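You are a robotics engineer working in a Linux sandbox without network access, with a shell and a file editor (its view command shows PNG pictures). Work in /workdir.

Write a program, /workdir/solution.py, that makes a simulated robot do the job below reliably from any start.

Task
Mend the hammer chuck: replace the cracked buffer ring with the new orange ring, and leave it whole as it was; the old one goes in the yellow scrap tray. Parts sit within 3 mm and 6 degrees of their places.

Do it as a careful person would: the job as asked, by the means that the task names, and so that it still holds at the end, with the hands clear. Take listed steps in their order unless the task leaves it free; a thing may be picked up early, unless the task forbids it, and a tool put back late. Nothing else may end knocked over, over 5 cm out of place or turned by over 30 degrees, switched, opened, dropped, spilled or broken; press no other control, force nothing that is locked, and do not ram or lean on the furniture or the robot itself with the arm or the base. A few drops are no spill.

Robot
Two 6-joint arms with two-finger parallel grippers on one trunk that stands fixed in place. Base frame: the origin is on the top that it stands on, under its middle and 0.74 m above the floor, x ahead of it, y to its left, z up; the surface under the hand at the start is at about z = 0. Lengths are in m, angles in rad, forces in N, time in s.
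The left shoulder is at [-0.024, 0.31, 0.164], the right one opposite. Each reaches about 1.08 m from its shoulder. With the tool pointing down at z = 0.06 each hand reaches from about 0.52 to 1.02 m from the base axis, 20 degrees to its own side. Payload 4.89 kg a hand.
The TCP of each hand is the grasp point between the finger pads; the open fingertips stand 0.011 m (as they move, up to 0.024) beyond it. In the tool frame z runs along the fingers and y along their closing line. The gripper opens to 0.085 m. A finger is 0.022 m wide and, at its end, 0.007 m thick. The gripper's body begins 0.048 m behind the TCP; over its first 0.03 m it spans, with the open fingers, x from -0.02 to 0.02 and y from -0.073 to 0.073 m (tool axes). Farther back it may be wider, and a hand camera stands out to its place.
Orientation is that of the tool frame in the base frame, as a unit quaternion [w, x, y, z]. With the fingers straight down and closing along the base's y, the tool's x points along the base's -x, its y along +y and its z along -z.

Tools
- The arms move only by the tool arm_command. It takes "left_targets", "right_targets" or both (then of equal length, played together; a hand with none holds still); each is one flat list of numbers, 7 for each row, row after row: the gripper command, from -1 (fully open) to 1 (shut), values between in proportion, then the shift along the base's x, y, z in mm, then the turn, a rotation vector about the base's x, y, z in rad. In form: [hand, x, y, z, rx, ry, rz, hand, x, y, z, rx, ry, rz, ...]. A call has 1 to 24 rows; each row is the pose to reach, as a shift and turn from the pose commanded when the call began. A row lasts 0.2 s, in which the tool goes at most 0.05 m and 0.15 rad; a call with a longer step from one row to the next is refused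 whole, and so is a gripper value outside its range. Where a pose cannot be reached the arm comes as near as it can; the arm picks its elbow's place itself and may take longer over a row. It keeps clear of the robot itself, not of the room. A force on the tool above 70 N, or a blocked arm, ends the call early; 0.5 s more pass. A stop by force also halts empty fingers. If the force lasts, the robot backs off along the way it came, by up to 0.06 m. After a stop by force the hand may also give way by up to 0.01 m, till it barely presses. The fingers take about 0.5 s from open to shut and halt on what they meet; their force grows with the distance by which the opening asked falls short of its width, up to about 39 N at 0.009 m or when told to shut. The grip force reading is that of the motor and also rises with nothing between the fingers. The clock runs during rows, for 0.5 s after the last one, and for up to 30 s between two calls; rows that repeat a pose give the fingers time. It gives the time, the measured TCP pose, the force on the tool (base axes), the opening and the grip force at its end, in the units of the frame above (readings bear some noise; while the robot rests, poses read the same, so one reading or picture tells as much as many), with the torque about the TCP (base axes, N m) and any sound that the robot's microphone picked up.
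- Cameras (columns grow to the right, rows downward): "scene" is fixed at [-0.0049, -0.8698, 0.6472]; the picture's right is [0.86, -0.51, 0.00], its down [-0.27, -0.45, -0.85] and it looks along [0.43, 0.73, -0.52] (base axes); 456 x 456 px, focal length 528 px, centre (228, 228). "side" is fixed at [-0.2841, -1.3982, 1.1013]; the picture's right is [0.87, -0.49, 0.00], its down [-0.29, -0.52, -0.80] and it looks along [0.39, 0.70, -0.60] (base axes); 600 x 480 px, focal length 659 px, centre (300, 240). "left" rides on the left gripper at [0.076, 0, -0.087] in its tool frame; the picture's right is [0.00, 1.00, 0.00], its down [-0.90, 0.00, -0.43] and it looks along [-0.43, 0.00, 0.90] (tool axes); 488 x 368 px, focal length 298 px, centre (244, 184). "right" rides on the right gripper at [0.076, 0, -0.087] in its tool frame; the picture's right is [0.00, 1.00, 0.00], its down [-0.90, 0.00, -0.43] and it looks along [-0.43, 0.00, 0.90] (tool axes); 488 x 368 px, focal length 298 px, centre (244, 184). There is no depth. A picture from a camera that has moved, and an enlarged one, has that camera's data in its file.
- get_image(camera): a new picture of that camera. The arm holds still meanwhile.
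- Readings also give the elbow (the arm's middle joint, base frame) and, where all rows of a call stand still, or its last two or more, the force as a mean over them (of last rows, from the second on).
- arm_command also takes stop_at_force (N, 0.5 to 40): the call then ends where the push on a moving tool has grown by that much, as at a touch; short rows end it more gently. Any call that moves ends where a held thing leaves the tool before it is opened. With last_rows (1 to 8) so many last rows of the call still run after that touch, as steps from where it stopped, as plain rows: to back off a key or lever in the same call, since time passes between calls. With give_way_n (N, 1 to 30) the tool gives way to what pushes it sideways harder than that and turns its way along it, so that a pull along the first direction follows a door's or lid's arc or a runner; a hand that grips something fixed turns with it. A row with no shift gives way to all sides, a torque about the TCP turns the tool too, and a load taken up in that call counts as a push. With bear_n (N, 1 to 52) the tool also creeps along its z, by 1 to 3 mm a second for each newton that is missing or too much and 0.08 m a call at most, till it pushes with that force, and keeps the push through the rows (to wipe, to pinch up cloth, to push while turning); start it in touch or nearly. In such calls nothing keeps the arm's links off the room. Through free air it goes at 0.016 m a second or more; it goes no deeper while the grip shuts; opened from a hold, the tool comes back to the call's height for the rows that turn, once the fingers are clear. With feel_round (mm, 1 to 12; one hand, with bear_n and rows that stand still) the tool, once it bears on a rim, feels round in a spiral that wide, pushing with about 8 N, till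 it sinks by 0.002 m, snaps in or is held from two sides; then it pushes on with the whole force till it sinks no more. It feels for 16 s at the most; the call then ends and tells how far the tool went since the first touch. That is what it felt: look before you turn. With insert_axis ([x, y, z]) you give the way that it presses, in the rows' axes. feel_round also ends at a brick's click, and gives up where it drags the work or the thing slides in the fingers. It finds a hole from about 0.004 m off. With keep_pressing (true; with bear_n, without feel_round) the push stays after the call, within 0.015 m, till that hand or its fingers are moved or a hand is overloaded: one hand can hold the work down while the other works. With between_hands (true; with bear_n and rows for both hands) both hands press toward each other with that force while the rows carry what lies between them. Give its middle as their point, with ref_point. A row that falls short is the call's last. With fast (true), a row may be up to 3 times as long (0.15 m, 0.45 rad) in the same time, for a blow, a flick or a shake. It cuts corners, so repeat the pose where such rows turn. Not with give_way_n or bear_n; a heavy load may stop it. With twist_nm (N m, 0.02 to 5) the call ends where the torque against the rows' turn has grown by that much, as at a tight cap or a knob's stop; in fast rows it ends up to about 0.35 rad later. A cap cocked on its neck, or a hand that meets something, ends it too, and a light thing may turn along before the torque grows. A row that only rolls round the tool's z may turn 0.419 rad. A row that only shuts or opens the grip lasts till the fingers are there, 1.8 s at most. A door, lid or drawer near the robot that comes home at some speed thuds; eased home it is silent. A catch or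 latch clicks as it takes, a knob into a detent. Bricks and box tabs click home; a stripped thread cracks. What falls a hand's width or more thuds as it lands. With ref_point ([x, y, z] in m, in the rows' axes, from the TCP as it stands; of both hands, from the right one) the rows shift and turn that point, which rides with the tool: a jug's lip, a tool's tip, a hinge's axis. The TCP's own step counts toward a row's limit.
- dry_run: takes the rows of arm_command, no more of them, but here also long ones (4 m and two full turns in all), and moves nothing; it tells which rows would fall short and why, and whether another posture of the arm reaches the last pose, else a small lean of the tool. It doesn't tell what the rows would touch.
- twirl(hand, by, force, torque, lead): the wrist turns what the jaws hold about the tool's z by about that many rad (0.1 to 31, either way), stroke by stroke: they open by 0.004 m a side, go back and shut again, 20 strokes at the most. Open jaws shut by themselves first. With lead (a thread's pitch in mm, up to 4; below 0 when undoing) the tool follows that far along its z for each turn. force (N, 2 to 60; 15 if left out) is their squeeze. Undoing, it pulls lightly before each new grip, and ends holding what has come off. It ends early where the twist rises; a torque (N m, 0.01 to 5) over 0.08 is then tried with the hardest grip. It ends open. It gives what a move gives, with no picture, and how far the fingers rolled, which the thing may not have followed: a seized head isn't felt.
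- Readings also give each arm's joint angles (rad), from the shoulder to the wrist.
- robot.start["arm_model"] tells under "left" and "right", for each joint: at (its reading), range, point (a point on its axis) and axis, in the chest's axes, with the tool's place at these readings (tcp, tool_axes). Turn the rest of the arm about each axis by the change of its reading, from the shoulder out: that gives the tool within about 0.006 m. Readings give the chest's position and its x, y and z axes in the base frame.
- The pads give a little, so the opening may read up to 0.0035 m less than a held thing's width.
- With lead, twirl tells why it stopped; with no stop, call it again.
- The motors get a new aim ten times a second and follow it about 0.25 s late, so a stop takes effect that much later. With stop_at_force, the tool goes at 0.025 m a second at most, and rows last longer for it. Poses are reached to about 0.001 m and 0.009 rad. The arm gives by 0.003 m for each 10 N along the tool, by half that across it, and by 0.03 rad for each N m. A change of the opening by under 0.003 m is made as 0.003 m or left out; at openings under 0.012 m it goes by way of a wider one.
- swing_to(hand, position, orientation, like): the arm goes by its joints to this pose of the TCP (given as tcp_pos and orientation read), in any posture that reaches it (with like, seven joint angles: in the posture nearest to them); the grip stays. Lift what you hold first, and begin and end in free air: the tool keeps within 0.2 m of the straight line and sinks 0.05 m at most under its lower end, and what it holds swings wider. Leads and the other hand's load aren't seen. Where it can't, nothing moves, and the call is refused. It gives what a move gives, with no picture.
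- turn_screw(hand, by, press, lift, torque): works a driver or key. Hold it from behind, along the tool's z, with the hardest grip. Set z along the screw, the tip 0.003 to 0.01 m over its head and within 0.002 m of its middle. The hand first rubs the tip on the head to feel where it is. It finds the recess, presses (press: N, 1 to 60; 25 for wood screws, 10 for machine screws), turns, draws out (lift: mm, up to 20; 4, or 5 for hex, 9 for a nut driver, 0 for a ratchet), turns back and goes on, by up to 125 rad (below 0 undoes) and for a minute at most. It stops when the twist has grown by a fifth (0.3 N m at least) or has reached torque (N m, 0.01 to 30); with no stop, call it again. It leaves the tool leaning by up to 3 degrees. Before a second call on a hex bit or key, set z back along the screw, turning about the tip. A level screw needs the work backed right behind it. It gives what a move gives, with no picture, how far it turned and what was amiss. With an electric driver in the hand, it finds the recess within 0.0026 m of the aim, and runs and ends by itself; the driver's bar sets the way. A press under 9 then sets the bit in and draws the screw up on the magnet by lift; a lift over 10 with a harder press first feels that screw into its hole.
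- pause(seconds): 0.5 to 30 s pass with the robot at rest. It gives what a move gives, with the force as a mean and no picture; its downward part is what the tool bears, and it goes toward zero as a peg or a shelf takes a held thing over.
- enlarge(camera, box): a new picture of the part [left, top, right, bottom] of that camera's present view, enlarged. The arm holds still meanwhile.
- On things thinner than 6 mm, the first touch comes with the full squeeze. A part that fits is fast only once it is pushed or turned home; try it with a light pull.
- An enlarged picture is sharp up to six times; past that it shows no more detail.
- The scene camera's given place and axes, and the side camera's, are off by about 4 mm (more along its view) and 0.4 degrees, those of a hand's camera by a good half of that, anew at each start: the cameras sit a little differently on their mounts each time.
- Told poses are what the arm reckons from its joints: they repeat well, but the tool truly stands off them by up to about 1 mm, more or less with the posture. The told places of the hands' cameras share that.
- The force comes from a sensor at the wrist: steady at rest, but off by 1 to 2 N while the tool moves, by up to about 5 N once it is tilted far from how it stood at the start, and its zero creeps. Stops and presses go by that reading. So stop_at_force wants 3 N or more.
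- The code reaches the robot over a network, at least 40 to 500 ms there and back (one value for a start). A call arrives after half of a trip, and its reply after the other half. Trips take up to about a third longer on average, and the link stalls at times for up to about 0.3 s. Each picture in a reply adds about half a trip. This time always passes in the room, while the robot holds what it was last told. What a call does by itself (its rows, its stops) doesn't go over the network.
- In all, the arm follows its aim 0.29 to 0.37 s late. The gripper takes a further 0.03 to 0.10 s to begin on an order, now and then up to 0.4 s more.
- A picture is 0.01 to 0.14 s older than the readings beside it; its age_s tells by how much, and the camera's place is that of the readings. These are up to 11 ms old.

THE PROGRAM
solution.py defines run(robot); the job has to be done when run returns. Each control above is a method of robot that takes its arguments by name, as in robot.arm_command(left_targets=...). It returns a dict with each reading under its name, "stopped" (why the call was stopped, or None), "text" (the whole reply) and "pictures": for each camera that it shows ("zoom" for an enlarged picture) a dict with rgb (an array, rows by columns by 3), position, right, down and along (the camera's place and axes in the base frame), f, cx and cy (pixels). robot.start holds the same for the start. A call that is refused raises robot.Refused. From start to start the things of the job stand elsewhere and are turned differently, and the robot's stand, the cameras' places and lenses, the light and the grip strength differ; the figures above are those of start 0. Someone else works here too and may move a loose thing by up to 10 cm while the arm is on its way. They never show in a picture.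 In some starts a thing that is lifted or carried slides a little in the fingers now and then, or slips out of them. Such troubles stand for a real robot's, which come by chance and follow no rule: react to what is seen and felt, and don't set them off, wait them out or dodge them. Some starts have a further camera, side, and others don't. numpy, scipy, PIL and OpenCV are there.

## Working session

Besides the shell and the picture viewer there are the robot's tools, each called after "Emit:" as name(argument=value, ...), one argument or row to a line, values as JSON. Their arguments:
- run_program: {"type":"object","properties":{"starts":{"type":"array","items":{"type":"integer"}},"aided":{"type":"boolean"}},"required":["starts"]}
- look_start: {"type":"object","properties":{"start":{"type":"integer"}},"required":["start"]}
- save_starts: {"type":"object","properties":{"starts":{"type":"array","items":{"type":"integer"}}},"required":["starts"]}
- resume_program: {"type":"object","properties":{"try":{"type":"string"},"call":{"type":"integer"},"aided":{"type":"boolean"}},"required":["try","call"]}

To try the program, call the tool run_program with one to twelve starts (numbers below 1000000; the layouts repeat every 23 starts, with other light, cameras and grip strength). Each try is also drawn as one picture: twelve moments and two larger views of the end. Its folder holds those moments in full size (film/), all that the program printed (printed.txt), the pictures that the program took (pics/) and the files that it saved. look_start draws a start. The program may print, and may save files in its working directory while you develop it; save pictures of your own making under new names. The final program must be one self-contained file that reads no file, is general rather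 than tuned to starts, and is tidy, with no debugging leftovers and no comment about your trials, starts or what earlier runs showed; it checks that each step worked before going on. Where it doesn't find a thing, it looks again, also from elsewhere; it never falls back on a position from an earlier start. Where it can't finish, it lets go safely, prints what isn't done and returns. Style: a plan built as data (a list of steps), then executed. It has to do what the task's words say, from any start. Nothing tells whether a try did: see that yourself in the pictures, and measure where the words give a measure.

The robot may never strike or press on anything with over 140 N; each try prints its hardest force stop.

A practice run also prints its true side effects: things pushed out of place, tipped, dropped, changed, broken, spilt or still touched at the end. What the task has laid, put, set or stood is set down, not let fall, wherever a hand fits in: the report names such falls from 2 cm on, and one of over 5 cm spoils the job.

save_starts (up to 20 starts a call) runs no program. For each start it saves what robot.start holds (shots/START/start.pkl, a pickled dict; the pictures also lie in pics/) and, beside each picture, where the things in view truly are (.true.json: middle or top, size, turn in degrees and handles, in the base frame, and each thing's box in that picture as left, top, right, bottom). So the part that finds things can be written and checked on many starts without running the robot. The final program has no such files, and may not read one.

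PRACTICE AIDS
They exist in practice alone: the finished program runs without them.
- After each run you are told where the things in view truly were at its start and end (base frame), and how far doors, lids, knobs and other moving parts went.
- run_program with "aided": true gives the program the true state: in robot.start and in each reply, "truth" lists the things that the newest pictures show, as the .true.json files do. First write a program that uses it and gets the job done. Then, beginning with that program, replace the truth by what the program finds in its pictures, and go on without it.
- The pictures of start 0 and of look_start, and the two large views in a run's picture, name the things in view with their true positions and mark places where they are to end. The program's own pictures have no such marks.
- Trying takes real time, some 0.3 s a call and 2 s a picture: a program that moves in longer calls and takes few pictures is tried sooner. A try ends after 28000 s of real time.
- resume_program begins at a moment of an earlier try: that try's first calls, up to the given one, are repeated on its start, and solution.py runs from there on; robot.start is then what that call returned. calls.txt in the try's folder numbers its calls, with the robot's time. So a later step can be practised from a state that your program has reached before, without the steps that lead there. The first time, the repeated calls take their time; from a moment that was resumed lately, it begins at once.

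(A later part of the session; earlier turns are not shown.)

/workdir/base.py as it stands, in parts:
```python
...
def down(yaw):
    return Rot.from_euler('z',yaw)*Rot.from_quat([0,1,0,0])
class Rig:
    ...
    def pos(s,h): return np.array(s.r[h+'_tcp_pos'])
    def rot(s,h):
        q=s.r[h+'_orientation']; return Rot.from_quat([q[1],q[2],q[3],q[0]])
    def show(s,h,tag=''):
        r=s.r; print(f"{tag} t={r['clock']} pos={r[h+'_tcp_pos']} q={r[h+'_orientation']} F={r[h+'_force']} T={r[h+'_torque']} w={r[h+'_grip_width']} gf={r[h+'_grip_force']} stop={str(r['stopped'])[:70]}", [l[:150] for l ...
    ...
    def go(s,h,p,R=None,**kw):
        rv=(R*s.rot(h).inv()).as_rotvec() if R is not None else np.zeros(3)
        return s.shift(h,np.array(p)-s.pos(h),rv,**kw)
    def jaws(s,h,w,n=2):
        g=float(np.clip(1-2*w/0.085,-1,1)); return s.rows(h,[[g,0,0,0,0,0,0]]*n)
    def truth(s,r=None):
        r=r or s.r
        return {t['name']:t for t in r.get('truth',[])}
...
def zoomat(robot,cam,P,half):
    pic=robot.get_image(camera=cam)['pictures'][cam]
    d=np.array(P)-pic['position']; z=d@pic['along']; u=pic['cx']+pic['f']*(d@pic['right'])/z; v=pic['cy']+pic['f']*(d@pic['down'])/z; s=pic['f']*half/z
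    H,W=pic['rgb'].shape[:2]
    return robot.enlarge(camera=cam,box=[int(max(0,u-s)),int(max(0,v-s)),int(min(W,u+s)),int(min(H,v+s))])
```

```bash
cd /workdir; grep -E "^set " runs/010_start0/printed.txt | cut -c1-70; cat > body.py <<'E'
import pickle
def run(robot):
    g=Rig(robot); h='right'; g.r=robot.pause(seconds=0.5); g.jaws(h,0.085)
    T=g.truth(robot.get_image(camera='scene')); data=[]
    def shot(tag,P,half):
        R=g.rot(h); cp=g.pos(h)+R.apply([0.076,0,-0.087]); A=R.apply(np.array([[0,1,0],[-.902,0,-.432],[-.432,0,.902]]))
        c=A@(np.array(P)-cp); u=244+298*c[0]/c[2]; v=184+298*c[1]/c[2]; s=298*half/c[2]
        r=robot.enlarge(camera=h,box=[int(max(0,u-s*1.33)),int(max(0,v-s)),int(min(488,u+s*1.33)),int(min(368,v+s))])
        data.append((tag,r['pictures']['zoom'],P,g.pos(h),g.r[h+'_orientation']))
    for k,n,z,zc in(('barrel','hammer nose barrel',0.18,0.095),('cap','black dust cap',0.085,0.012),('sleeve','grey grip sleeve',0.11,0.025),('stop','bronze stop ring',0.08,0.005),('new','orange ring',0.08,0.007)):
        c=np.array(T[n]['centre'][:2]); g.go(h,[*g.pos(h)[:2],0.19])
        for yaw,off in((0,0.0),(0,0.07),(1.5,0.03),(-1.5,-0.02)) if k!='barrel' else((0,0),(0,0.07),(0,-0.04),(1.5,0.0),(1.5,0.06),(-1.5,0),(-1.5,0.06)):
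            p=c+off*np.array([np.cos(yaw),np.sin(yaw)]); zz=z if k in('barrel','new') else 0.16
            g.go(h,[*p,max(zz,g.pos(h)[2])],down(yaw)); g.go(h,[*p,zz],down(yaw)); shot(k,[*c,zc],0.045 if k=='barrel' else 0.036)
    g.go(h,[*g.pos(h)[:2],0.35]); g.go(h,[0.45,-0.6,0.35],down(0))
    for n,z in(('hammer nose barrel',0.065),('black dust cap',0.012),('grey grip sleeve',0.025)):
        zoomat(robot,'scene',[*T[n]['centre'][:2],z],0.075 if z>0.05 else 0.05)
    pickle.dump(data,open('data0.pkl','wb'))
    for b in(-1.0,-1.5,-2.0,-2.4):
        g.go(h,[0.06+0.5*np.cos(b),-0.42+0.5*np.sin(b),0.38],down(b)*Rot.from_euler('y',0)); g.show(h); print(g.r['right_joint angles']); robot.get_image(camera=h)
    robot.get_image(camera='side'); robot.get_image(camera='scene')
E
cat base.py body.py > solution.py
```

```text
set cap t=23.0 pos=[0.2899, -0.1602, 0.0245] q=[-0.001, -0.001, 1.0, 0
set sleeve t=46.0 pos=[0.4105, -0.25, 0.035] q=[0.0, 0.003, 1.0, -0.00
set stop t=69.0 pos=[0.2002, -0.0999, 0.0247] q=[0.0, -0.002, 1.0, -0.
set old t=93.3 pos=[0.471, -0.3695, 0.0252] q=[0.002, -0.002, 1.0, 0.0
```

Emit:
resume_program(
  try="runs/010_start0",
  call=57,
  aided=true,
)

```text
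start 0: the program ran to its end; ended at 241 s after 95 calls; force stops 0; side effects: none; picture: runs/011_start0/film.png
truly, at the start (base frame, m): hammer nose barrel middle [0.394, -0.145, 0.064], turned -63.0 degrees; orange ring middle [0.321, -0.308, 0.007], turned 14.0 degrees; grey grip sleeve middle [0.394, -0.145, 0.083], turned -63.0 degrees; black dust cap middle [0.394, -0.145, 0.12], turned -63.0 degrees; scrap tray top [0.471, -0.37, 0.004], turned -90.0 degrees; hammer chuck leaflet middle [0.64, -0.2, 0.133], turned -93.0 degrees; gearbox end cover middle [0.503, -0.6, 0.008], turned -90.0 degrees; short bronze ring gear middle [0.416, -0.6, 0.007], turned -90.0 degrees; yellow scrap tray middle [0.471, -0.37, 0.015], turned -90.0 degrees; upper drill shell middle [0.392, 0.118, 0.012], turned -90.0 degrees; tall black ring gear middle [0.326, -0.6, 0.01], turned -90.0 degrees; large ball bearing middle [0.426, -0.73, 0.005], turned -90.0 degrees; gearbox housing middle [0.336, -0.72, 0.038], turned -90.0 degrees; grey terminal block middle [0.491, 0.215, 0.015], turned -90.0 degrees; drill battery middle [0.259, 0.165, 0.024], turned -90.0 degrees; green control board middle [0.491, 0.275, 0.016], turned -90.0 degrees
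truly, at the end (base frame, m): hammer nose barrel middle [0.394, -0.145, 0.064], turned -63.0 degrees; orange ring middle [0.321, -0.308, 0.007], turned 14.0 degrees; bronze stop ring middle [0.201, -0.1, 0.005], turned -62.0 degrees; grey grip sleeve middle [0.41, -0.25, 0.025], turned -63.0 degrees; black dust cap middle [0.29, -0.16, 0.012], turned -66.0 degrees; cracked buffer ring middle [0.471, -0.37, 0.011], turned -64.0 degrees; scrap tray top [0.471, -0.369, 0.004], turned -90.0 degrees; grey terminal block middle [0.491, 0.215, 0.015], turned -90.0 degrees; lower drill shell middle [0.337, 0.316, 0.018], turned -90.0 degrees; cordless drill leaflet middle [0.637, 0.345, 0.133], turned -90.0 degrees; upper drill shell middle [0.392, 0.118, 0.012], turned -90.0 degrees; drill battery middle [0.259, 0.165, 0.024], turned -90.0 degrees
 t=229.9 pos=[0.3292, -0.8417, 0.3802] q=[-0.001, 0.481, 0.877, 0.0] F=[0.1, -0.2, -0.6] T=[0.0, 0.02, 0.0] w=0.0851 gf=0.1 stop=None []
[-1.272, -0.019, 0.0, 1.504, 1.485, 1.573, -0.269]
 t=233.0 pos=[0.0962, -0.9184, 0.3799] q=[-0.001, 0.681, 0.733, 0.002] F=[0.4, 0.4, -0.6] T=[-0.06, 0.08, 0.0] w=0.0851 gf=0.1 stop=None []
[-1.77, -0.021, 0.0, 1.506, 1.482, 1.571, -0.272]
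 t=235.9 pos=[-0.1483, -0.874, 0.3799] q=[-0.001, 0.842, 0.539, -0.001] F=[-0.2, 0.0, 0.1] T=[-0.01, -0.01, 0.01] w=0.0851 gf=0.0 stop=None []
[-2.271, -0.023, 0.0, 1.51, 1.487, 1.574, -0.267]
 t=238.6 pos=[-0.3088, -0.758, 0.3799] q=[0.001, 0.931, 0.364, -0.002] F=[0.4, -0.1, -0.8] T=[0.01, 0.06, 0.02] w=0.0851 gf=0.0 stop=None []
[-2.672, -0.024, 0.0, 1.511, 1.492, 1.569, -0.276]
```

```bash
cd /workdir && ls && ls runs | tail -20 && ls runs/011_start0 runs/011_start0/pics | head -80 && cat base.py && nproc
```

```text
base.py
body.py
lay.py
mont.py
pics
runs
shots
solution.py
start0
002_start1
004_start8
005_start0
006_start0
007_start0
008_start0
009_start13
010_start0
010_start11
010_start14
010_start15
010_start2
010_start23
010_start25
010_start34
010_start37
010_start38
010_start46
010_start48
011_start0
runs/011_start0:
calls.txt
data0.pkl
film
film.png
pics
printed.txt
solution.py

runs/011_start0/pics:
077_scene.json
077_scene.png
081_zoom.json
081_zoom.png
085_zoom.json
085_zoom.png
089_zoom.json
089_zoom.png
092_zoom.json
092_zoom.png
096_zoom.json
096_zoom.png
100_zoom.json
100_zoom.png
103_zoom.json
103_zoom.png
108_zoom.json
108_zoom.png
111_zoom.json
111_zoom.png
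115_zoom.json
115_zoom.png
119_zoom.json
119_zoom.png
123_zoom.json
123_zoom.png
127_zoom.json
127_zoom.png
130_zoom.json
130_zoom.png
134_zoom.json
134_zoom.png
138_zoom.json
138_zoom.png
142_zoom.json
142_zoom.png
145_zoom.json
145_zoom.png
149_zoom.json
149_zoom.png
153_zoom.json
153_zoom.png
157_zoom.json
157_zoom.png
160_zoom.json
160_zoom.png
164_zoom.json
164_zoom.png
167_scene.json
167_scene.png
168_zoom.json
168_zoom.png
169_scene.json
169_scene.png
170_zoom.json
170_zoom.png
171_scene.json
171_scene.png
172_zoom.json
172_zoom.png
174_right.json
174_right.png
176_right.json
176_right.png
178_right.json
178_right.png
181_right.json
181_right.png
182_side.json
182_side.png
import numpy as np, json
from scipy.spatial.transform import Rotation as Rot
def down(yaw):
    return Rot.from_euler('z',yaw)*Rot.from_quat([0,1,0,0])
class Rig:
    def __init__(s,robot):
        s.robot=robot; s.r=robot.start; s.grip={h:(-1.0 if s.r[h+'_grip_width']>0.08 else 1.0) for h in('left','right')}
    def pos(s,h): return np.array(s.r[h+'_tcp_pos'])
    def rot(s,h):
        q=s.r[h+'_orientation']; return Rot.from_quat([q[1],q[2],q[3],q[0]])
    def show(s,h,tag=''):
        r=s.r; print(f"{tag} t={r['clock']} pos={r[h+'_tcp_pos']} q={r[h+'_orientation']} F={r[h+'_force']} T={r[h+'_torque']} w={r[h+'_grip_width']} gf={r[h+'_grip_force']} stop={str(r['stopped'])[:70]}", [l[:150] for l in r['text'].split('\n') if not l.startswith(('left_','right_','chest','clock','right joints','left joints','stopped'))])
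    def rows(s,h,rows,**kw):
        s.r=s.robot.arm_command(**{h+'_targets':[float(x) for row in rows for x in row]},**kw); s.grip[h]=rows[-1][0]; return s.r
    def shift(s,h,d,rv=(0,0,0),step=0.04,g=None,**kw):
        d=np.array(d,float); rv=np.array(rv,float); g=s.grip[h] if g is None else g
        n=max(1,int(np.ceil(max(np.linalg.norm(d)/step,np.linalg.norm(rv)/0.14))))
        k=(n+23)//24; n=(n+k-1)//k
        for _ in range(k):
            s.rows(h,[[g,*(d*1000*(i+1)/n/k),*(rv*(i+1)/n/k)] for i in range(n)],**kw)
            if s.r['stopped']: break
        return s.r
    def go(s,h,p,R=None,**kw):
        rv=(R*s.rot(h).inv()).as_rotvec() if R is not None else np.zeros(3)
        return s.shift(h,np.array(p)-s.pos(h),rv,**kw)
    def jaws(s,h,w,n=2):
        g=float(np.clip(1-2*w/0.085,-1,1)); return s.rows(h,[[g,0,0,0,0,0,0]]*n)
    def truth(s,r=None):
        r=r or s.r
        return {t['name']:t for t in r.get('truth',[])}
    def tell(s,r=None):
        for n,t in s.truth(r).items():
            if any(k in n for k in('barrel','ring','sleeve','cap','washer','collar')) and 'gear' not in n and 'bearing' not in n and 'capac' not in n: print('   ',{k:v for k,v in t.items() if k!='box'})
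def zoomat(robot,cam,P,half):
    pic=robot.get_image(camera=cam)['pictures'][cam]
    d=np.array(P)-pic['position']; z=d@pic['along']; u=pic['cx']+pic['f']*(d@pic['right'])/z; v=pic['cy']+pic['f']*(d@pic['down'])/z; s=pic['f']*half/z
    H,W=pic['rgb'].shape[:2]
    return robot.enlarge(camera=cam,box=[int(max(0,u-s)),int(max(0,v-s)),int(min(W,u+s)),int(min(H,v+s))])
2
```

```bash
cd /workdir && cat body.py && cat lay.py && cat mont.py && cat runs/010_start0/solution.py | sed -n '/def run/,$p' | head -150
```

```text
import pickle
def run(robot):
    g=Rig(robot); h='right'; g.r=robot.pause(seconds=0.5); g.jaws(h,0.085)
    T=g.truth(robot.get_image(camera='scene')); data=[]
    def shot(tag,P,half):
        R=g.rot(h); cp=g.pos(h)+R.apply([0.076,0,-0.087]); A=R.apply(np.array([[0,1,0],[-.902,0,-.432],[-.432,0,.902]]))
        c=A@(np.array(P)-cp); u=244+298*c[0]/c[2]; v=184+298*c[1]/c[2]; s=298*half/c[2]
        r=robot.enlarge(camera=h,box=[int(max(0,u-s*1.33)),int(max(0,v-s)),int(min(488,u+s*1.33)),int(min(368,v+s))])
        data.append((tag,r['pictures']['zoom'],P,g.pos(h),g.r[h+'_orientation']))
    for k,n,z,zc in(('barrel','hammer nose barrel',0.18,0.095),('cap','black dust cap',0.085,0.012),('sleeve','grey grip sleeve',0.11,0.025),('stop','bronze stop ring',0.08,0.005),('new','orange ring',0.08,0.007)):
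        c=np.array(T[n]['centre'][:2]); g.go(h,[*g.pos(h)[:2],0.19])
        for yaw,off in((0,0.0),(0,0.07),(1.5,0.03),(-1.5,-0.02)) if k!='barrel' else((0,0),(0,0.07),(0,-0.04),(1.5,0.0),(1.5,0.06),(-1.5,0),(-1.5,0.06)):
            p=c+off*np.array([np.cos(yaw),np.sin(yaw)]); zz=z if k in('barrel','new') else 0.16
            g.go(h,[*p,max(zz,g.pos(h)[2])],down(yaw)); g.go(h,[*p,zz],down(yaw)); shot(k,[*c,zc],0.045 if k=='barrel' else 0.036)
    g.go(h,[*g.pos(h)[:2],0.35]); g.go(h,[0.45,-0.6,0.35],down(0))
    for n,z in(('hammer nose barrel',0.065),('black dust cap',0.012),('grey grip sleeve',0.025)):
        zoomat(robot,'scene',[*T[n]['centre'][:2],z],0.075 if z>0.05 else 0.05)
    pickle.dump(data,open('data0.pkl','wb'))
    for b in(-1.0,-1.5,-2.0,-2.4):
        g.go(h,[0.06+0.5*np.cos(b),-0.42+0.5*np.sin(b),0.38],down(b)*Rot.from_euler('y',0)); g.show(h); print(g.r['right_joint angles']); robot.get_image(camera=h)
    robot.get_image(camera='side'); robot.get_image(camera='scene')
import pickle,json,glob,numpy as np
def truth(i):
    T={}
    for f in glob.glob(f'shots/{i}/pics/*.true.json'):
        for t in json.load(open(f))['things']: T[t['name']]=t
    return T
if __name__=='__main__':
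  for i in range(23):
    T=truth(i)
    def g(n):
        t=T.get(n)
        if not t: return '-'*30
        p=np.array(t.get('centre',t.get('top'))[:2]); return '(%.2f,%.2f) R%.3f L%.3f'%(*p,np.hypot(*(p-[.06,-.42])),np.hypot(*(p-[.06,.42])))
    print('%2d'%i,'chuck',g('hammer nose barrel'),'| ring',g('orange ring'),'| tray',g('scrap tray'), '| drill',T.get('upper drill shell',{}).get('centre'),T.get('tall black ring gear',{}).get('centre'))
import sys,glob
from PIL import Image,ImageDraw
out=sys.argv[1]; n=int(sys.argv[2]); fs=sys.argv[3:]
ims=[Image.open(f).convert('RGB') for f in fs]
w=max(i.width for i in ims);h=max(i.height for i in ims)
M=Image.new('RGB',(w*n,h*((len(ims)+n-1)//n)))
for k,(i,f) in enumerate(zip(ims,fs)):
    M.paste(i,((k%n)*w,(k//n)*h)); ImageDraw.Draw(M).text(((k%n)*w+3,(k//n)*h+3),f[-40:],fill=(255,0,255))
M.save(out)
def run(robot):
    robot=Spy(robot); g=Rig(robot)
    P=lambda k:np.array(robot.T[N[k]]['centre'])
    h='right'
    g.go('left',[0.42,0.25,0.35],down(0))
    def look(): robot.get_image(camera=h)
    def pick(k):
        g.go(h,[*g.pos(h)[:2],0.2]); g.go(h,[*P(k if N[k] in robot.T else 'barrel')[:2],0.2],down(0)); g.jaws(h,D[k]+0.02,1); look()
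        p=P(k); g.go(h,[*p[:2],0.2],down(0)); g.go(h,[*p[:2],p[2]-H[k]/2+GZ[k]],down(0))
        g.jaws(h,0.0468 if k in('old','new') else 0,3); g.show(h,'grip '+k); robot.held=N[k]; robot.rel=None
        g.shift(h,[0,0,0.005],step=0.005)
        g.go(h,[*p[:2],0.15+GZ[k]],step=0.01); g.show(h,'lifted '+k)
    def free(k):
        g.jaws(h,D[k]+0.014,2); robot.held=None; g.go(h,[*g.pos(h)[:2],0.2],step=0.03)
    def put(k,xy,z=0):
        g.go(h,[*xy,0.15+GZ[k]],down(0)); g.go(h,[*xy,z+GZ[k]+0.008],down(0)); g.shift(h,[0,0,-0.012],step=0.002,stop_at_force=4); g.show(h,'set '+k); free(k)
    def mount(k):
        c=P('barrel'); g.go(h,[*c[:2],0.15+GZ[k]],down(0)); look(); c=P('barrel')
        off=P(k)-g.pos(h); z=-off[2]+H[k]/2
        g.go(h,[*(c[:2]-off[:2]),0.134+z],down(0)); g.show(h,'over '+k)
        g.shift(h,[0,0,SEAT[k]-0.134-0.002],step=0.004,stop_at_force=6); g.show(h,'in '+k); print('     ',robot.T[N[k]])
        if k=='cap':
            g.shift(h,[0,0,-0.012],step=0.002,stop_at_force=30); g.show(h,'press '+k); print('     ',robot.T[N[k]])
        free(k)
    obst=[P(k)[:2] for k in('barrel','new')]+[P('tray')[:2]+d for d in([0,.03],[0,-.03])]
    spots={}
    for k in('cap','sleeve','stop'):
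        c=[(np.hypot(*(np.array([x,y])-P('barrel')[:2])),x,y) for x in np.arange(.2,.46,.01) for y in np.arange(-.46,P('barrel')[1]+0.05,.01) if np.hypot(x-.06,y+.42)>.285 and min(np.hypot(*(o-[x,y])) for o in obst)>.105]
        spots[k]=np.array(min(c)[1:]); obst.append(spots[k])
    for k in spots: pick(k); put(k,spots[k])
    pick('old'); put('old',P('tray')[:2],0.004)
    for k in('new','stop','sleeve','cap'): pick(k); mount(k)
    look()
    for k in N: print(robot.T[N[k]])
```

```bash
cd /workdir && python3 - <<'E'
import pickle
from PIL import Image
d=pickle.load(open('runs/011_start0/data0.pkl','rb'))
print([(t[0],t[1]['rgb'].shape,round(t[1]['f'])) for t in d])
import numpy as np
sel=[0,1,2,3,7,8,11,12,15,16,19,20]
M=Image.new('RGB',(4*366,3*276))
for k,i in enumerate(sel):
    M.paste(Image.fromarray(d[i][1]['rgb']).resize((366,276)),((k%4)*366,(k//4)*276))
M.save('pics/m.png')
E
python3 mont.py pics/m2.png 4 runs/011_start0/pics/{168,170,172}_zoom.png runs/011_start0/pics/167_scene.png runs/011_start0/pics/{174,176,178,181}_right.png
```

```text
[('barrel', (368, 488, 3), 762), ('barrel', (368, 488, 3), 641), ('barrel', (368, 488, 3), 841), ('barrel', (368, 488, 3), 766), ('barrel', (368, 488, 3), 662), ('barrel', (368, 488, 3), 766), ('barrel', (368, 488, 3), 662), ('cap', (368, 488, 3), 1255), ('cap', (368, 488, 3), 1094), ('cap', (368, 488, 3), 1180), ('cap', (368, 488, 3), 1291), ('sleeve', (368, 488, 3), 1193), ('sleeve', (368, 488, 3), 1032), ('sleeve', (368, 488, 3), 1120), ('sleeve', (368, 488, 3), 1233), ('stop', (368, 488, 3), 1276), ('stop', (368, 488, 3), 1128), ('stop', (368, 488, 3), 1213), ('stop', (368, 488, 3), 1322), ('new', (368, 488, 3), 904), ('new', (368, 488, 3), 750), ('new', (368, 488, 3), 836), ('new', (368, 488, 3), 945)]
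```

View /workdir/pics/m.png

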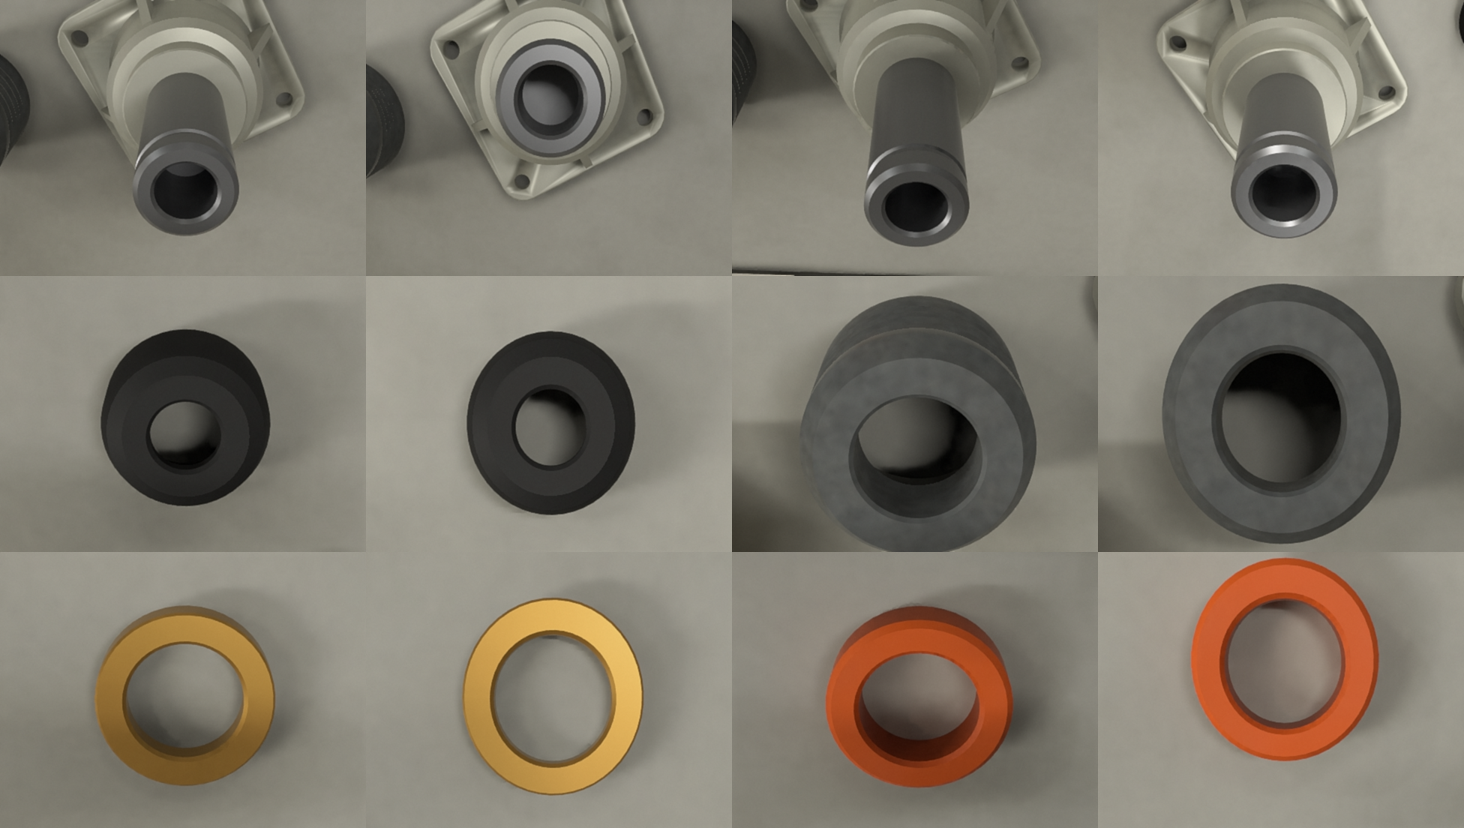

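View /workdir/pics/m2.png

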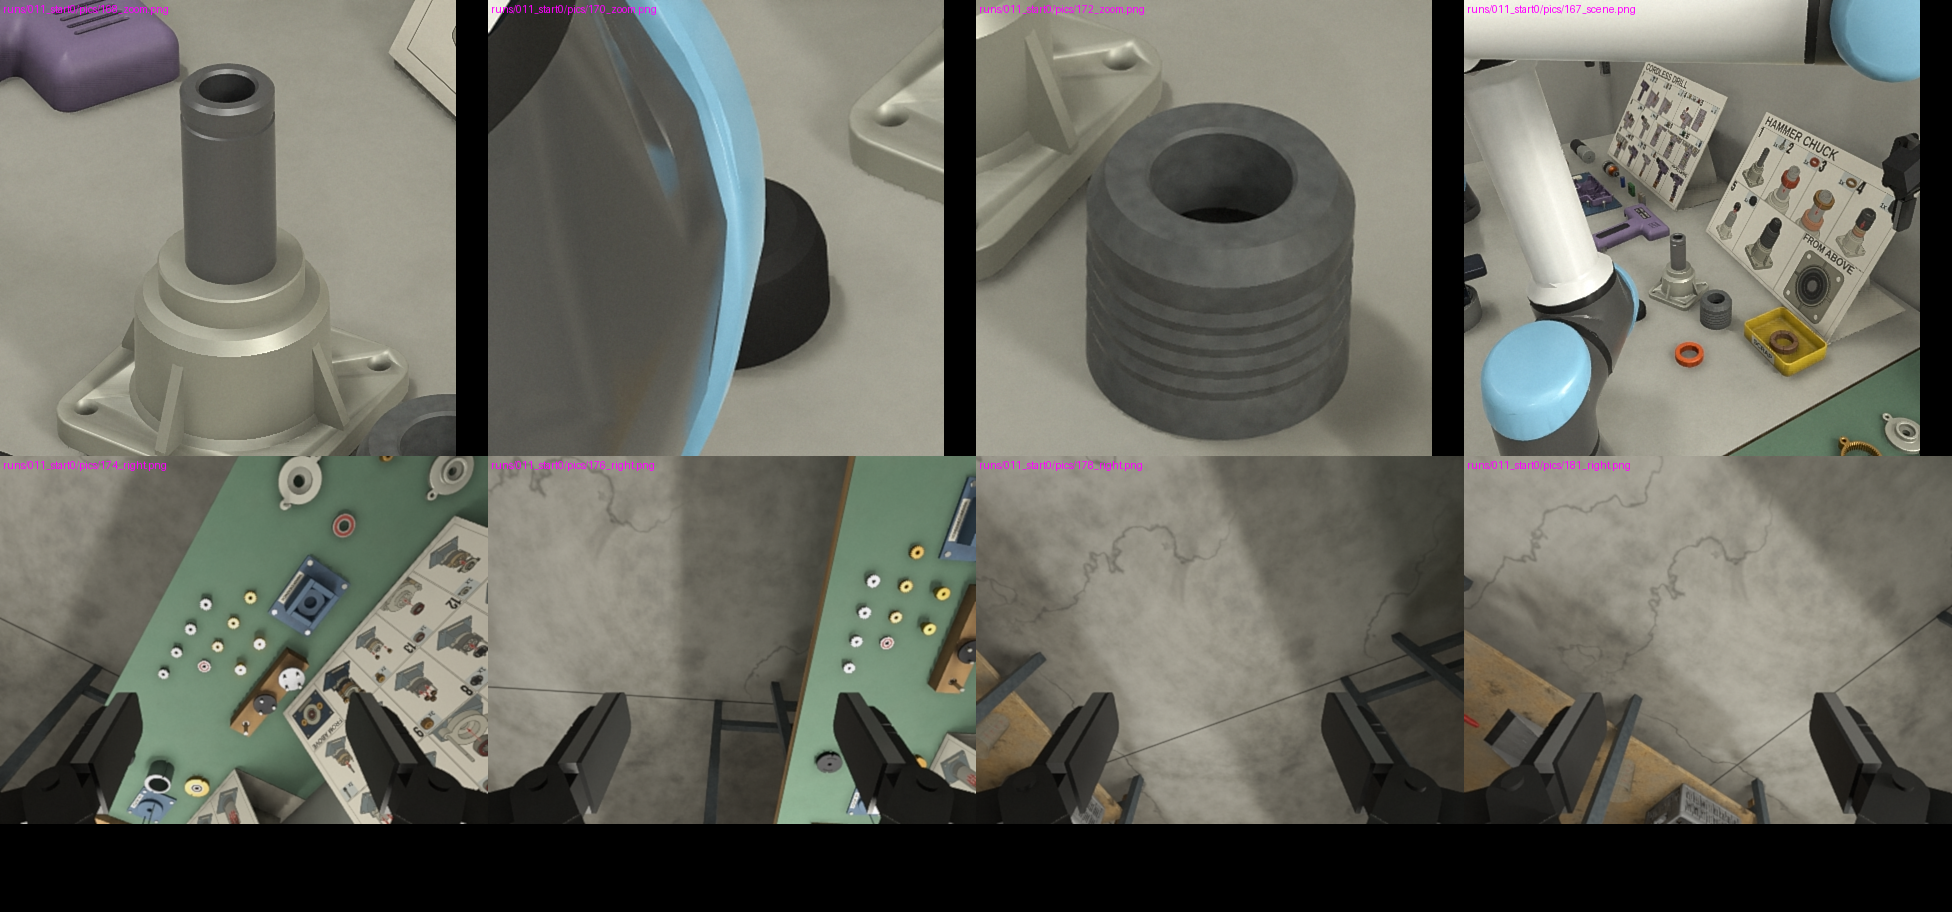

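```bash
cd /workdir && python3 - <<'E'
import pickle,numpy as np
from lay import truth
for i in range(23):
    s=pickle.load(open(f'shots/{i}/start.pkl','rb')); T=truth(i)
    def g(n):
        t=T.get(n)
        if not t: return '-'
        p=np.array(t['centre'][:2]); return '(%.2f,%.2f)R%.2fL%.2f'%(*p,np.hypot(*(p-[.06,-.42])),np.hypot(*(p-[.06,.42])))
    print(i,'L',np.round(s['left_tcp_pos'],2),'R',np.round(s['right_tcp_pos'],2),'q1 %.2f'%s['right_joint angles'][0],'ch',g('hammer nose barrel'),'rg',g('orange ring'),'tr',g('scrap tray'),'side' in s['pictures'])
print(s.keys()); print(s['arm_model']['right'])
d=pickle.load(open('runs/011_start0/data0.pkl','rb')); print({k:v for k,v in d[0][1].items() if k!='rgb'}, d[0][2:])
E
cat runs/010_start0/calls.txt | sed -n 1,12p | cut -c1-200; ls runs/010_start0/pics | head -30
```

```text
1 2.7 s arm_command
2 4.4 s arm_command
3 7.6 s arm_command
4 9.0 s arm_command
5 9.3 s get_image
6 10.7 s arm_command
7 12.2 s arm_command
8 14.2 s arm_command
9 15.4 s arm_command
10 17.2 s arm_command
11 18.9 s arm_command
12 20.7 s arm_command
000_left.json
000_left.png
000_right.json
000_right.png
000_scene.json
000_scene.png
000_side.json
000_side.png
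006_right.json
006_right.png
023_right.json
023_right.png
041_right.json
041_right.png
059_right.json
059_right.png
077_right.json
077_right.png
086_right.json
086_right.png
096_right.json
096_right.png
105_right.json
105_right.png
114_right.json
114_right.png
123_right.json
123_right.png
132_right.json
132_right.pngTraceback (most recent call last):
  File "<stdin>", line 9, in <module>
  File "<stdin>", line 8, in g
KeyError: 'centre'
```

```bash
cd /workdir && python3 - <<'E'
import pickle,numpy as np
from lay import truth
for i in range(23):
    s=pickle.load(open(f'shots/{i}/start.pkl','rb')); T=truth(i)
    def g(n):
        t=T.get(n)
        if not t: return '-'
        p=np.array(t.get('centre',t.get('top'))[:2]); return '(%.2f,%.2f)R%.2fL%.2f'%(*p,np.hypot(*(p-[.06,-.42])),np.hypot(*(p-[.06,.42])))
    print(i,'L',np.round(s['left_tcp_pos'],2),'R',np.round(s['right_tcp_pos'],2),'q1 %.2f'%s['right_joint angles'][0],'ch',g('hammer nose barrel'),'rg',g('orange ring'),'tr',g('scrap tray'),'side' in s['pictures'])
print(s.keys()); print(s['arm_model']['right'])
d=pickle.load(open('runs/011_start0/data0.pkl','rb')); print({k:v for k,v in d[0][1].items() if k!='rgb'}, d[0][2:])
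E
python3 mont.py pics/m.png 4 runs/010_start0/pics/{006,023,041,059,086,105,123,141}_right.png || ls runs/010_start0/pics
```

```text
0 L [ 0.47 -0.06  0.28] R [ 0.48 -0.5   0.29] q1 -0.51 ch (0.39,-0.14)R0.43L0.66 rg (0.32,-0.31)R0.28L0.77 tr (0.47,-0.37)R0.41L0.89 True
1 L [ 0.39 -0.04  0.3 ] R [ 0.3  -0.88  0.45] q1 2.31 ch (0.20,-0.33)R0.17L0.77 rg (0.40,-0.23)R0.39L0.73 tr (0.47,-0.37)R0.41L0.89 True
2 L [ 0.38 -0.06  0.38] R [ 0.42 -0.48  0.29] q1 -0.55 ch (0.42,-0.15)R0.44L0.68 rg (0.35,-0.30)R0.31L0.78 tr (0.47,-0.37)R0.41L0.89 True
3 L [ 0.47 -0.05  0.3 ] R [ 0.31 -0.79  0.3 ] q1 -1.27 ch (0.38,-0.35)R0.33L0.84 rg (0.36,-0.53)R0.32L1.00 tr (0.17,-0.60)R0.21L1.02 True
4 L [ 0.56 -0.01  0.35] R [ 0.17 -0.81  0.44] q1 2.18 ch (0.29,-0.41)R0.23L0.86 rg (0.29,-0.28)R0.27L0.74 tr (0.42,-0.47)R0.36L0.96 True
5 L [ 0.39 -0.03  0.37] R [ 0.51 -0.55  0.37] q1 -0.57 ch (0.43,-0.36)R0.37L0.86 rg (0.26,-0.43)R0.20L0.87 tr (0.47,-0.52)R0.42L1.03 True
6 L [ 0.56 -0.04  0.31] R [ 0.45 -0.54  0.3 ] q1 -0.64 ch (0.40,-0.13)R0.45L0.65 rg (0.19,-0.27)R0.20L0.70 tr (0.41,-0.32)R0.36L0.82 True
7 L [ 0.47 -0.04  0.28] R [ 0.38 -0.53  0.32] q1 -0.75 ch (0.22,-0.18)R0.29L0.62 rg (0.34,-0.21)R0.35L0.69 tr (0.28,-0.38)R0.22L0.83 True
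8 L [ 0.38 -0.06  0.29] R [ 0.51 -0.28  0.29] q1 0.01 ch (0.40,-0.35)R0.34L0.84 rg (0.37,-0.54)R0.33L1.00 tr (0.21,-0.41)R0.15L0.84 True
9 L [ 0.47 -0.08  0.35] R [ 0.42 -0.57  0.37] q1 -0.75 ch (0.40,-0.20)R0.41L0.71 rg (0.28,-0.34)R0.23L0.79 tr (0.47,-0.37)R0.41L0.89 True
10 L [ 0.38 -0.06  0.31] R [ 0.43 -0.59  0.31] q1 -0.76 ch (0.34,-0.19)R0.36L0.68 rg (0.28,-0.39)R0.22L0.83 tr (0.47,-0.37)R0.41L0.89 True
11 L [ 0.39 -0.03  0.37] R [ 0.44 -0.61  0.34] q1 -0.78 ch (0.30,-0.20)R0.33L0.66 rg (0.45,-0.37)R0.39L0.88 tr (0.45,-0.26)R0.42L0.78 True
12 L [ 0.38 -0.07  0.37] R [ 0.46 -0.5   0.34] q1 -0.53 ch (0.36,-0.22)R0.36L0.71 rg (0.19,-0.33)R0.15L0.76 tr (0.47,-0.37)R0.41L0.89 True
13 L [ 0.47 -0.09  0.33] R [ 0.42 -0.61  0.29] q1 -0.81 ch (0.38,-0.15)R0.42L0.65 rg (0.20,-0.41)R0.14L0.84 tr (0.38,-0.33)R0.33L0.81 True
14 L [ 0.38 -0.06  0.31] R [ 0.42 -0.6   0.38] q1 -0.81 ch (0.40,-0.29)R0.37L0.78 rg (0.35,-0.45)R0.29L0.92 tr (0.47,-0.47)R0.41L0.98 True
15 L [ 0.39 -0.02  0.38] R [ 0.42 -0.53  0.34] q1 -0.67 ch (0.34,-0.32)R0.30L0.80 rg (0.36,-0.54)R0.32L1.00 tr (0.47,-0.52)R0.42L1.03 True
16 L [ 0.39 -0.02  0.38] R [ 0.45 -0.54  0.31] q1 -0.63 ch (0.40,-0.28)R0.36L0.78 rg (0.31,-0.50)R0.27L0.96 tr (0.47,-0.52)R0.42L1.03 True
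17 L [ 0.39 -0.02  0.36] R [ 0.37 -0.49  0.35] q1 -0.65 ch (0.41,-0.35)R0.35L0.85 rg (0.29,-0.23)R0.30L0.69 tr (0.26,-0.42)R0.20L0.86 True
18 L [ 0.38 -0.06  0.37] R [ 0.44 -0.61  0.39] q1 -0.77 ch (0.33,-0.21)R0.34L0.69 rg (0.24,-0.38)R0.19L0.82 tr (0.38,-0.36)R0.33L0.85 True
19 L [ 0.47 -0.02  0.3 ] R [ 0.39 -0.45  0.35] q1 -0.49 ch (0.30,-0.39)R0.25L0.84 rg (0.42,-0.33)R0.37L0.84 tr (0.47,-0.52)R0.42L1.03 True
20 L [ 0.38 -0.08  0.35] R [ 0.44 -0.49  0.32] q1 -0.55 ch (0.43,-0.18)R0.44L0.71 rg (0.23,-0.35)R0.18L0.79 tr (0.47,-0.37)R0.41L0.89 True
21 L [ 0.38 -0.06  0.36] R [ 0.46 -0.53  0.37] q1 -0.59 ch (0.33,-0.18)R0.36L0.66 rg (0.26,-0.42)R0.20L0.86 tr (0.38,-0.34)R0.33L0.82 True
22 L [0.56 0.02 0.32] R [ 0.41 -0.44  0.36] q1 -0.46 ch (0.42,-0.12)R0.48L0.65 rg (0.27,-0.41)R0.21L0.85 tr (0.43,-0.33)R0.38L0.84 True
dict_keys(['stopped', 'text', 'clock', 'left_tcp_pos', 'left_orientation', 'left_force', 'left_torque', 'left_grip_width', 'left_grip_force', 'left_joint angles', 'left_elbow', 'right_tcp_pos', 'right_orientation', 'right_force', 'right_torque', 'right_grip_width', 'right_grip_force', 'right_joint angles', 'right_elbow', 'chest position', 'chest axes', 'pictures', 'arm_model'])
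{'at': [-0.46496, -0.40945, 0.0, 1.8483, 1.4399, 1.57219, -0.46513], 'range': [[-2.96706, 2.96706], [-1.65806, 1.95477], [0.0, 0.0], [0.03491, 2.86234], [-1.15192, 4.76475], [-2.96706, 2.96706], [-3.05433, 3.05433]], 'point': [[0.06, -0.42, 0.0], [0.1219, -0.2966, 0.0], [0.1219, -0.2966, 0.0], [-0.0881, -0.3379, 0.3899], [0.2593, -0.5121, 0.4415], [0.3162, -0.3986, 0.4415], [0.4056, -0.4436, 0.3416]], 'axis': [[0.0, 0.0, 1.0], [0.4483, 0.8939, 0.0], [0.0, 0.0, 0.0], [0.4483, 0.8939, 0.0], [-0.4483, -0.8939, 0.0], [-0.8939, 0.4483, -0.001], [0.0002, -0.0017, -1.0]], 'slides': [False, False, False, False, False, False, False], 'tcp': [0.4056, -0.4438, 0.1995], 'tool_axes': [[-1.0, -0.0003, -0.0002], [-0.0003, 1.0, -0.0017], [0.0002, -0.0017, -1.0]]}
{'position': array([ 0.3195, -0.1461,  0.2684]), 'right': array([0.0055, 1.    , 0.0038]), 'down': array([ 0.9043, -0.0066,  0.4269]), 'along': array([ 0.4269,  0.0011, -0.9043]), 'f': 762.0, 'cx': 245.3, 'cy': 210.8, 'age_s': 0.032} ([np.float64(0.394), np.float64(-0.145), 0.095], array([ 0.3951, -0.1455,  0.1799]), [-0.003, 0.004, 1.0, 0.003])
000_left.json
000_left.png
000_right.json
000_right.png
000_scene.json
000_scene.png
000_side.json
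000_side.png
006_right.json
006_right.png
023_right.json
023_right.png
041_right.json
041_right.png
059_right.json
059_right.png
077_right.json
077_right.png
086_right.json
086_right.png
096_right.json
096_right.png
105_right.json
105_right.png
114_right.json
114_right.png
123_right.json
123_right.png
132_right.json
132_right.png
140_right.json
140_right.png
147_right.json
147_right.pngTraceback (most recent call last):
  File "/workdir/mont.py", line 4, in <module>
    ims=[Image.open(f).convert('RGB') for f in fs]
         ~~~~~~~~~~^^^
    fp = builtins.open(filename, "rb")
FileNotFoundError: [Errno 2] No such file or directory: 'runs/010_start0/pics/141_right.png'
```

View /workdir/pics/m.png

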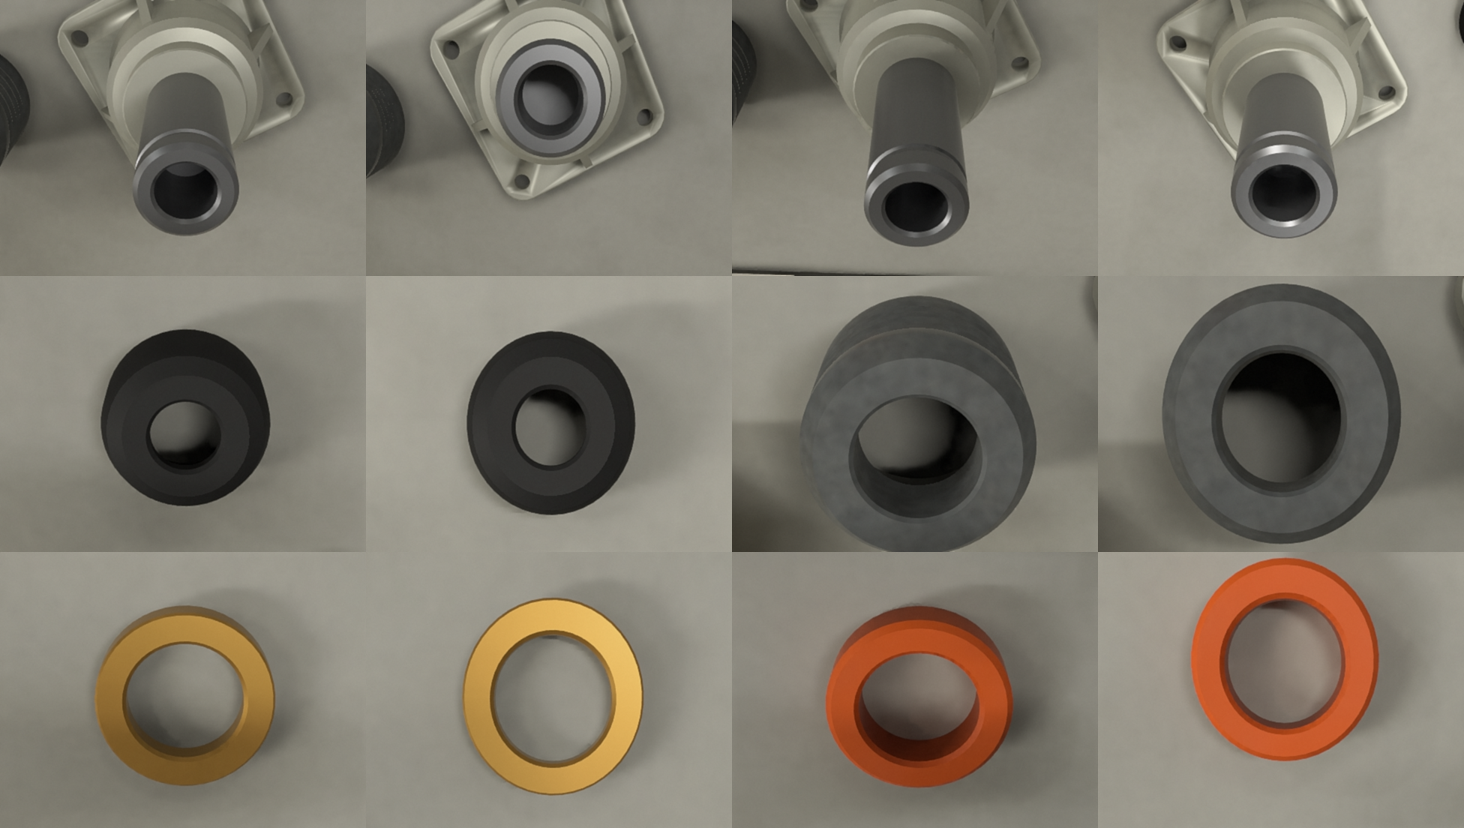

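```bash
cd /workdir && python3 mont.py pics/m.png 3 runs/010_start0/pics/{006,041,059,086,105,123,140,147,000}_right.png
```

```text
(no output)
```

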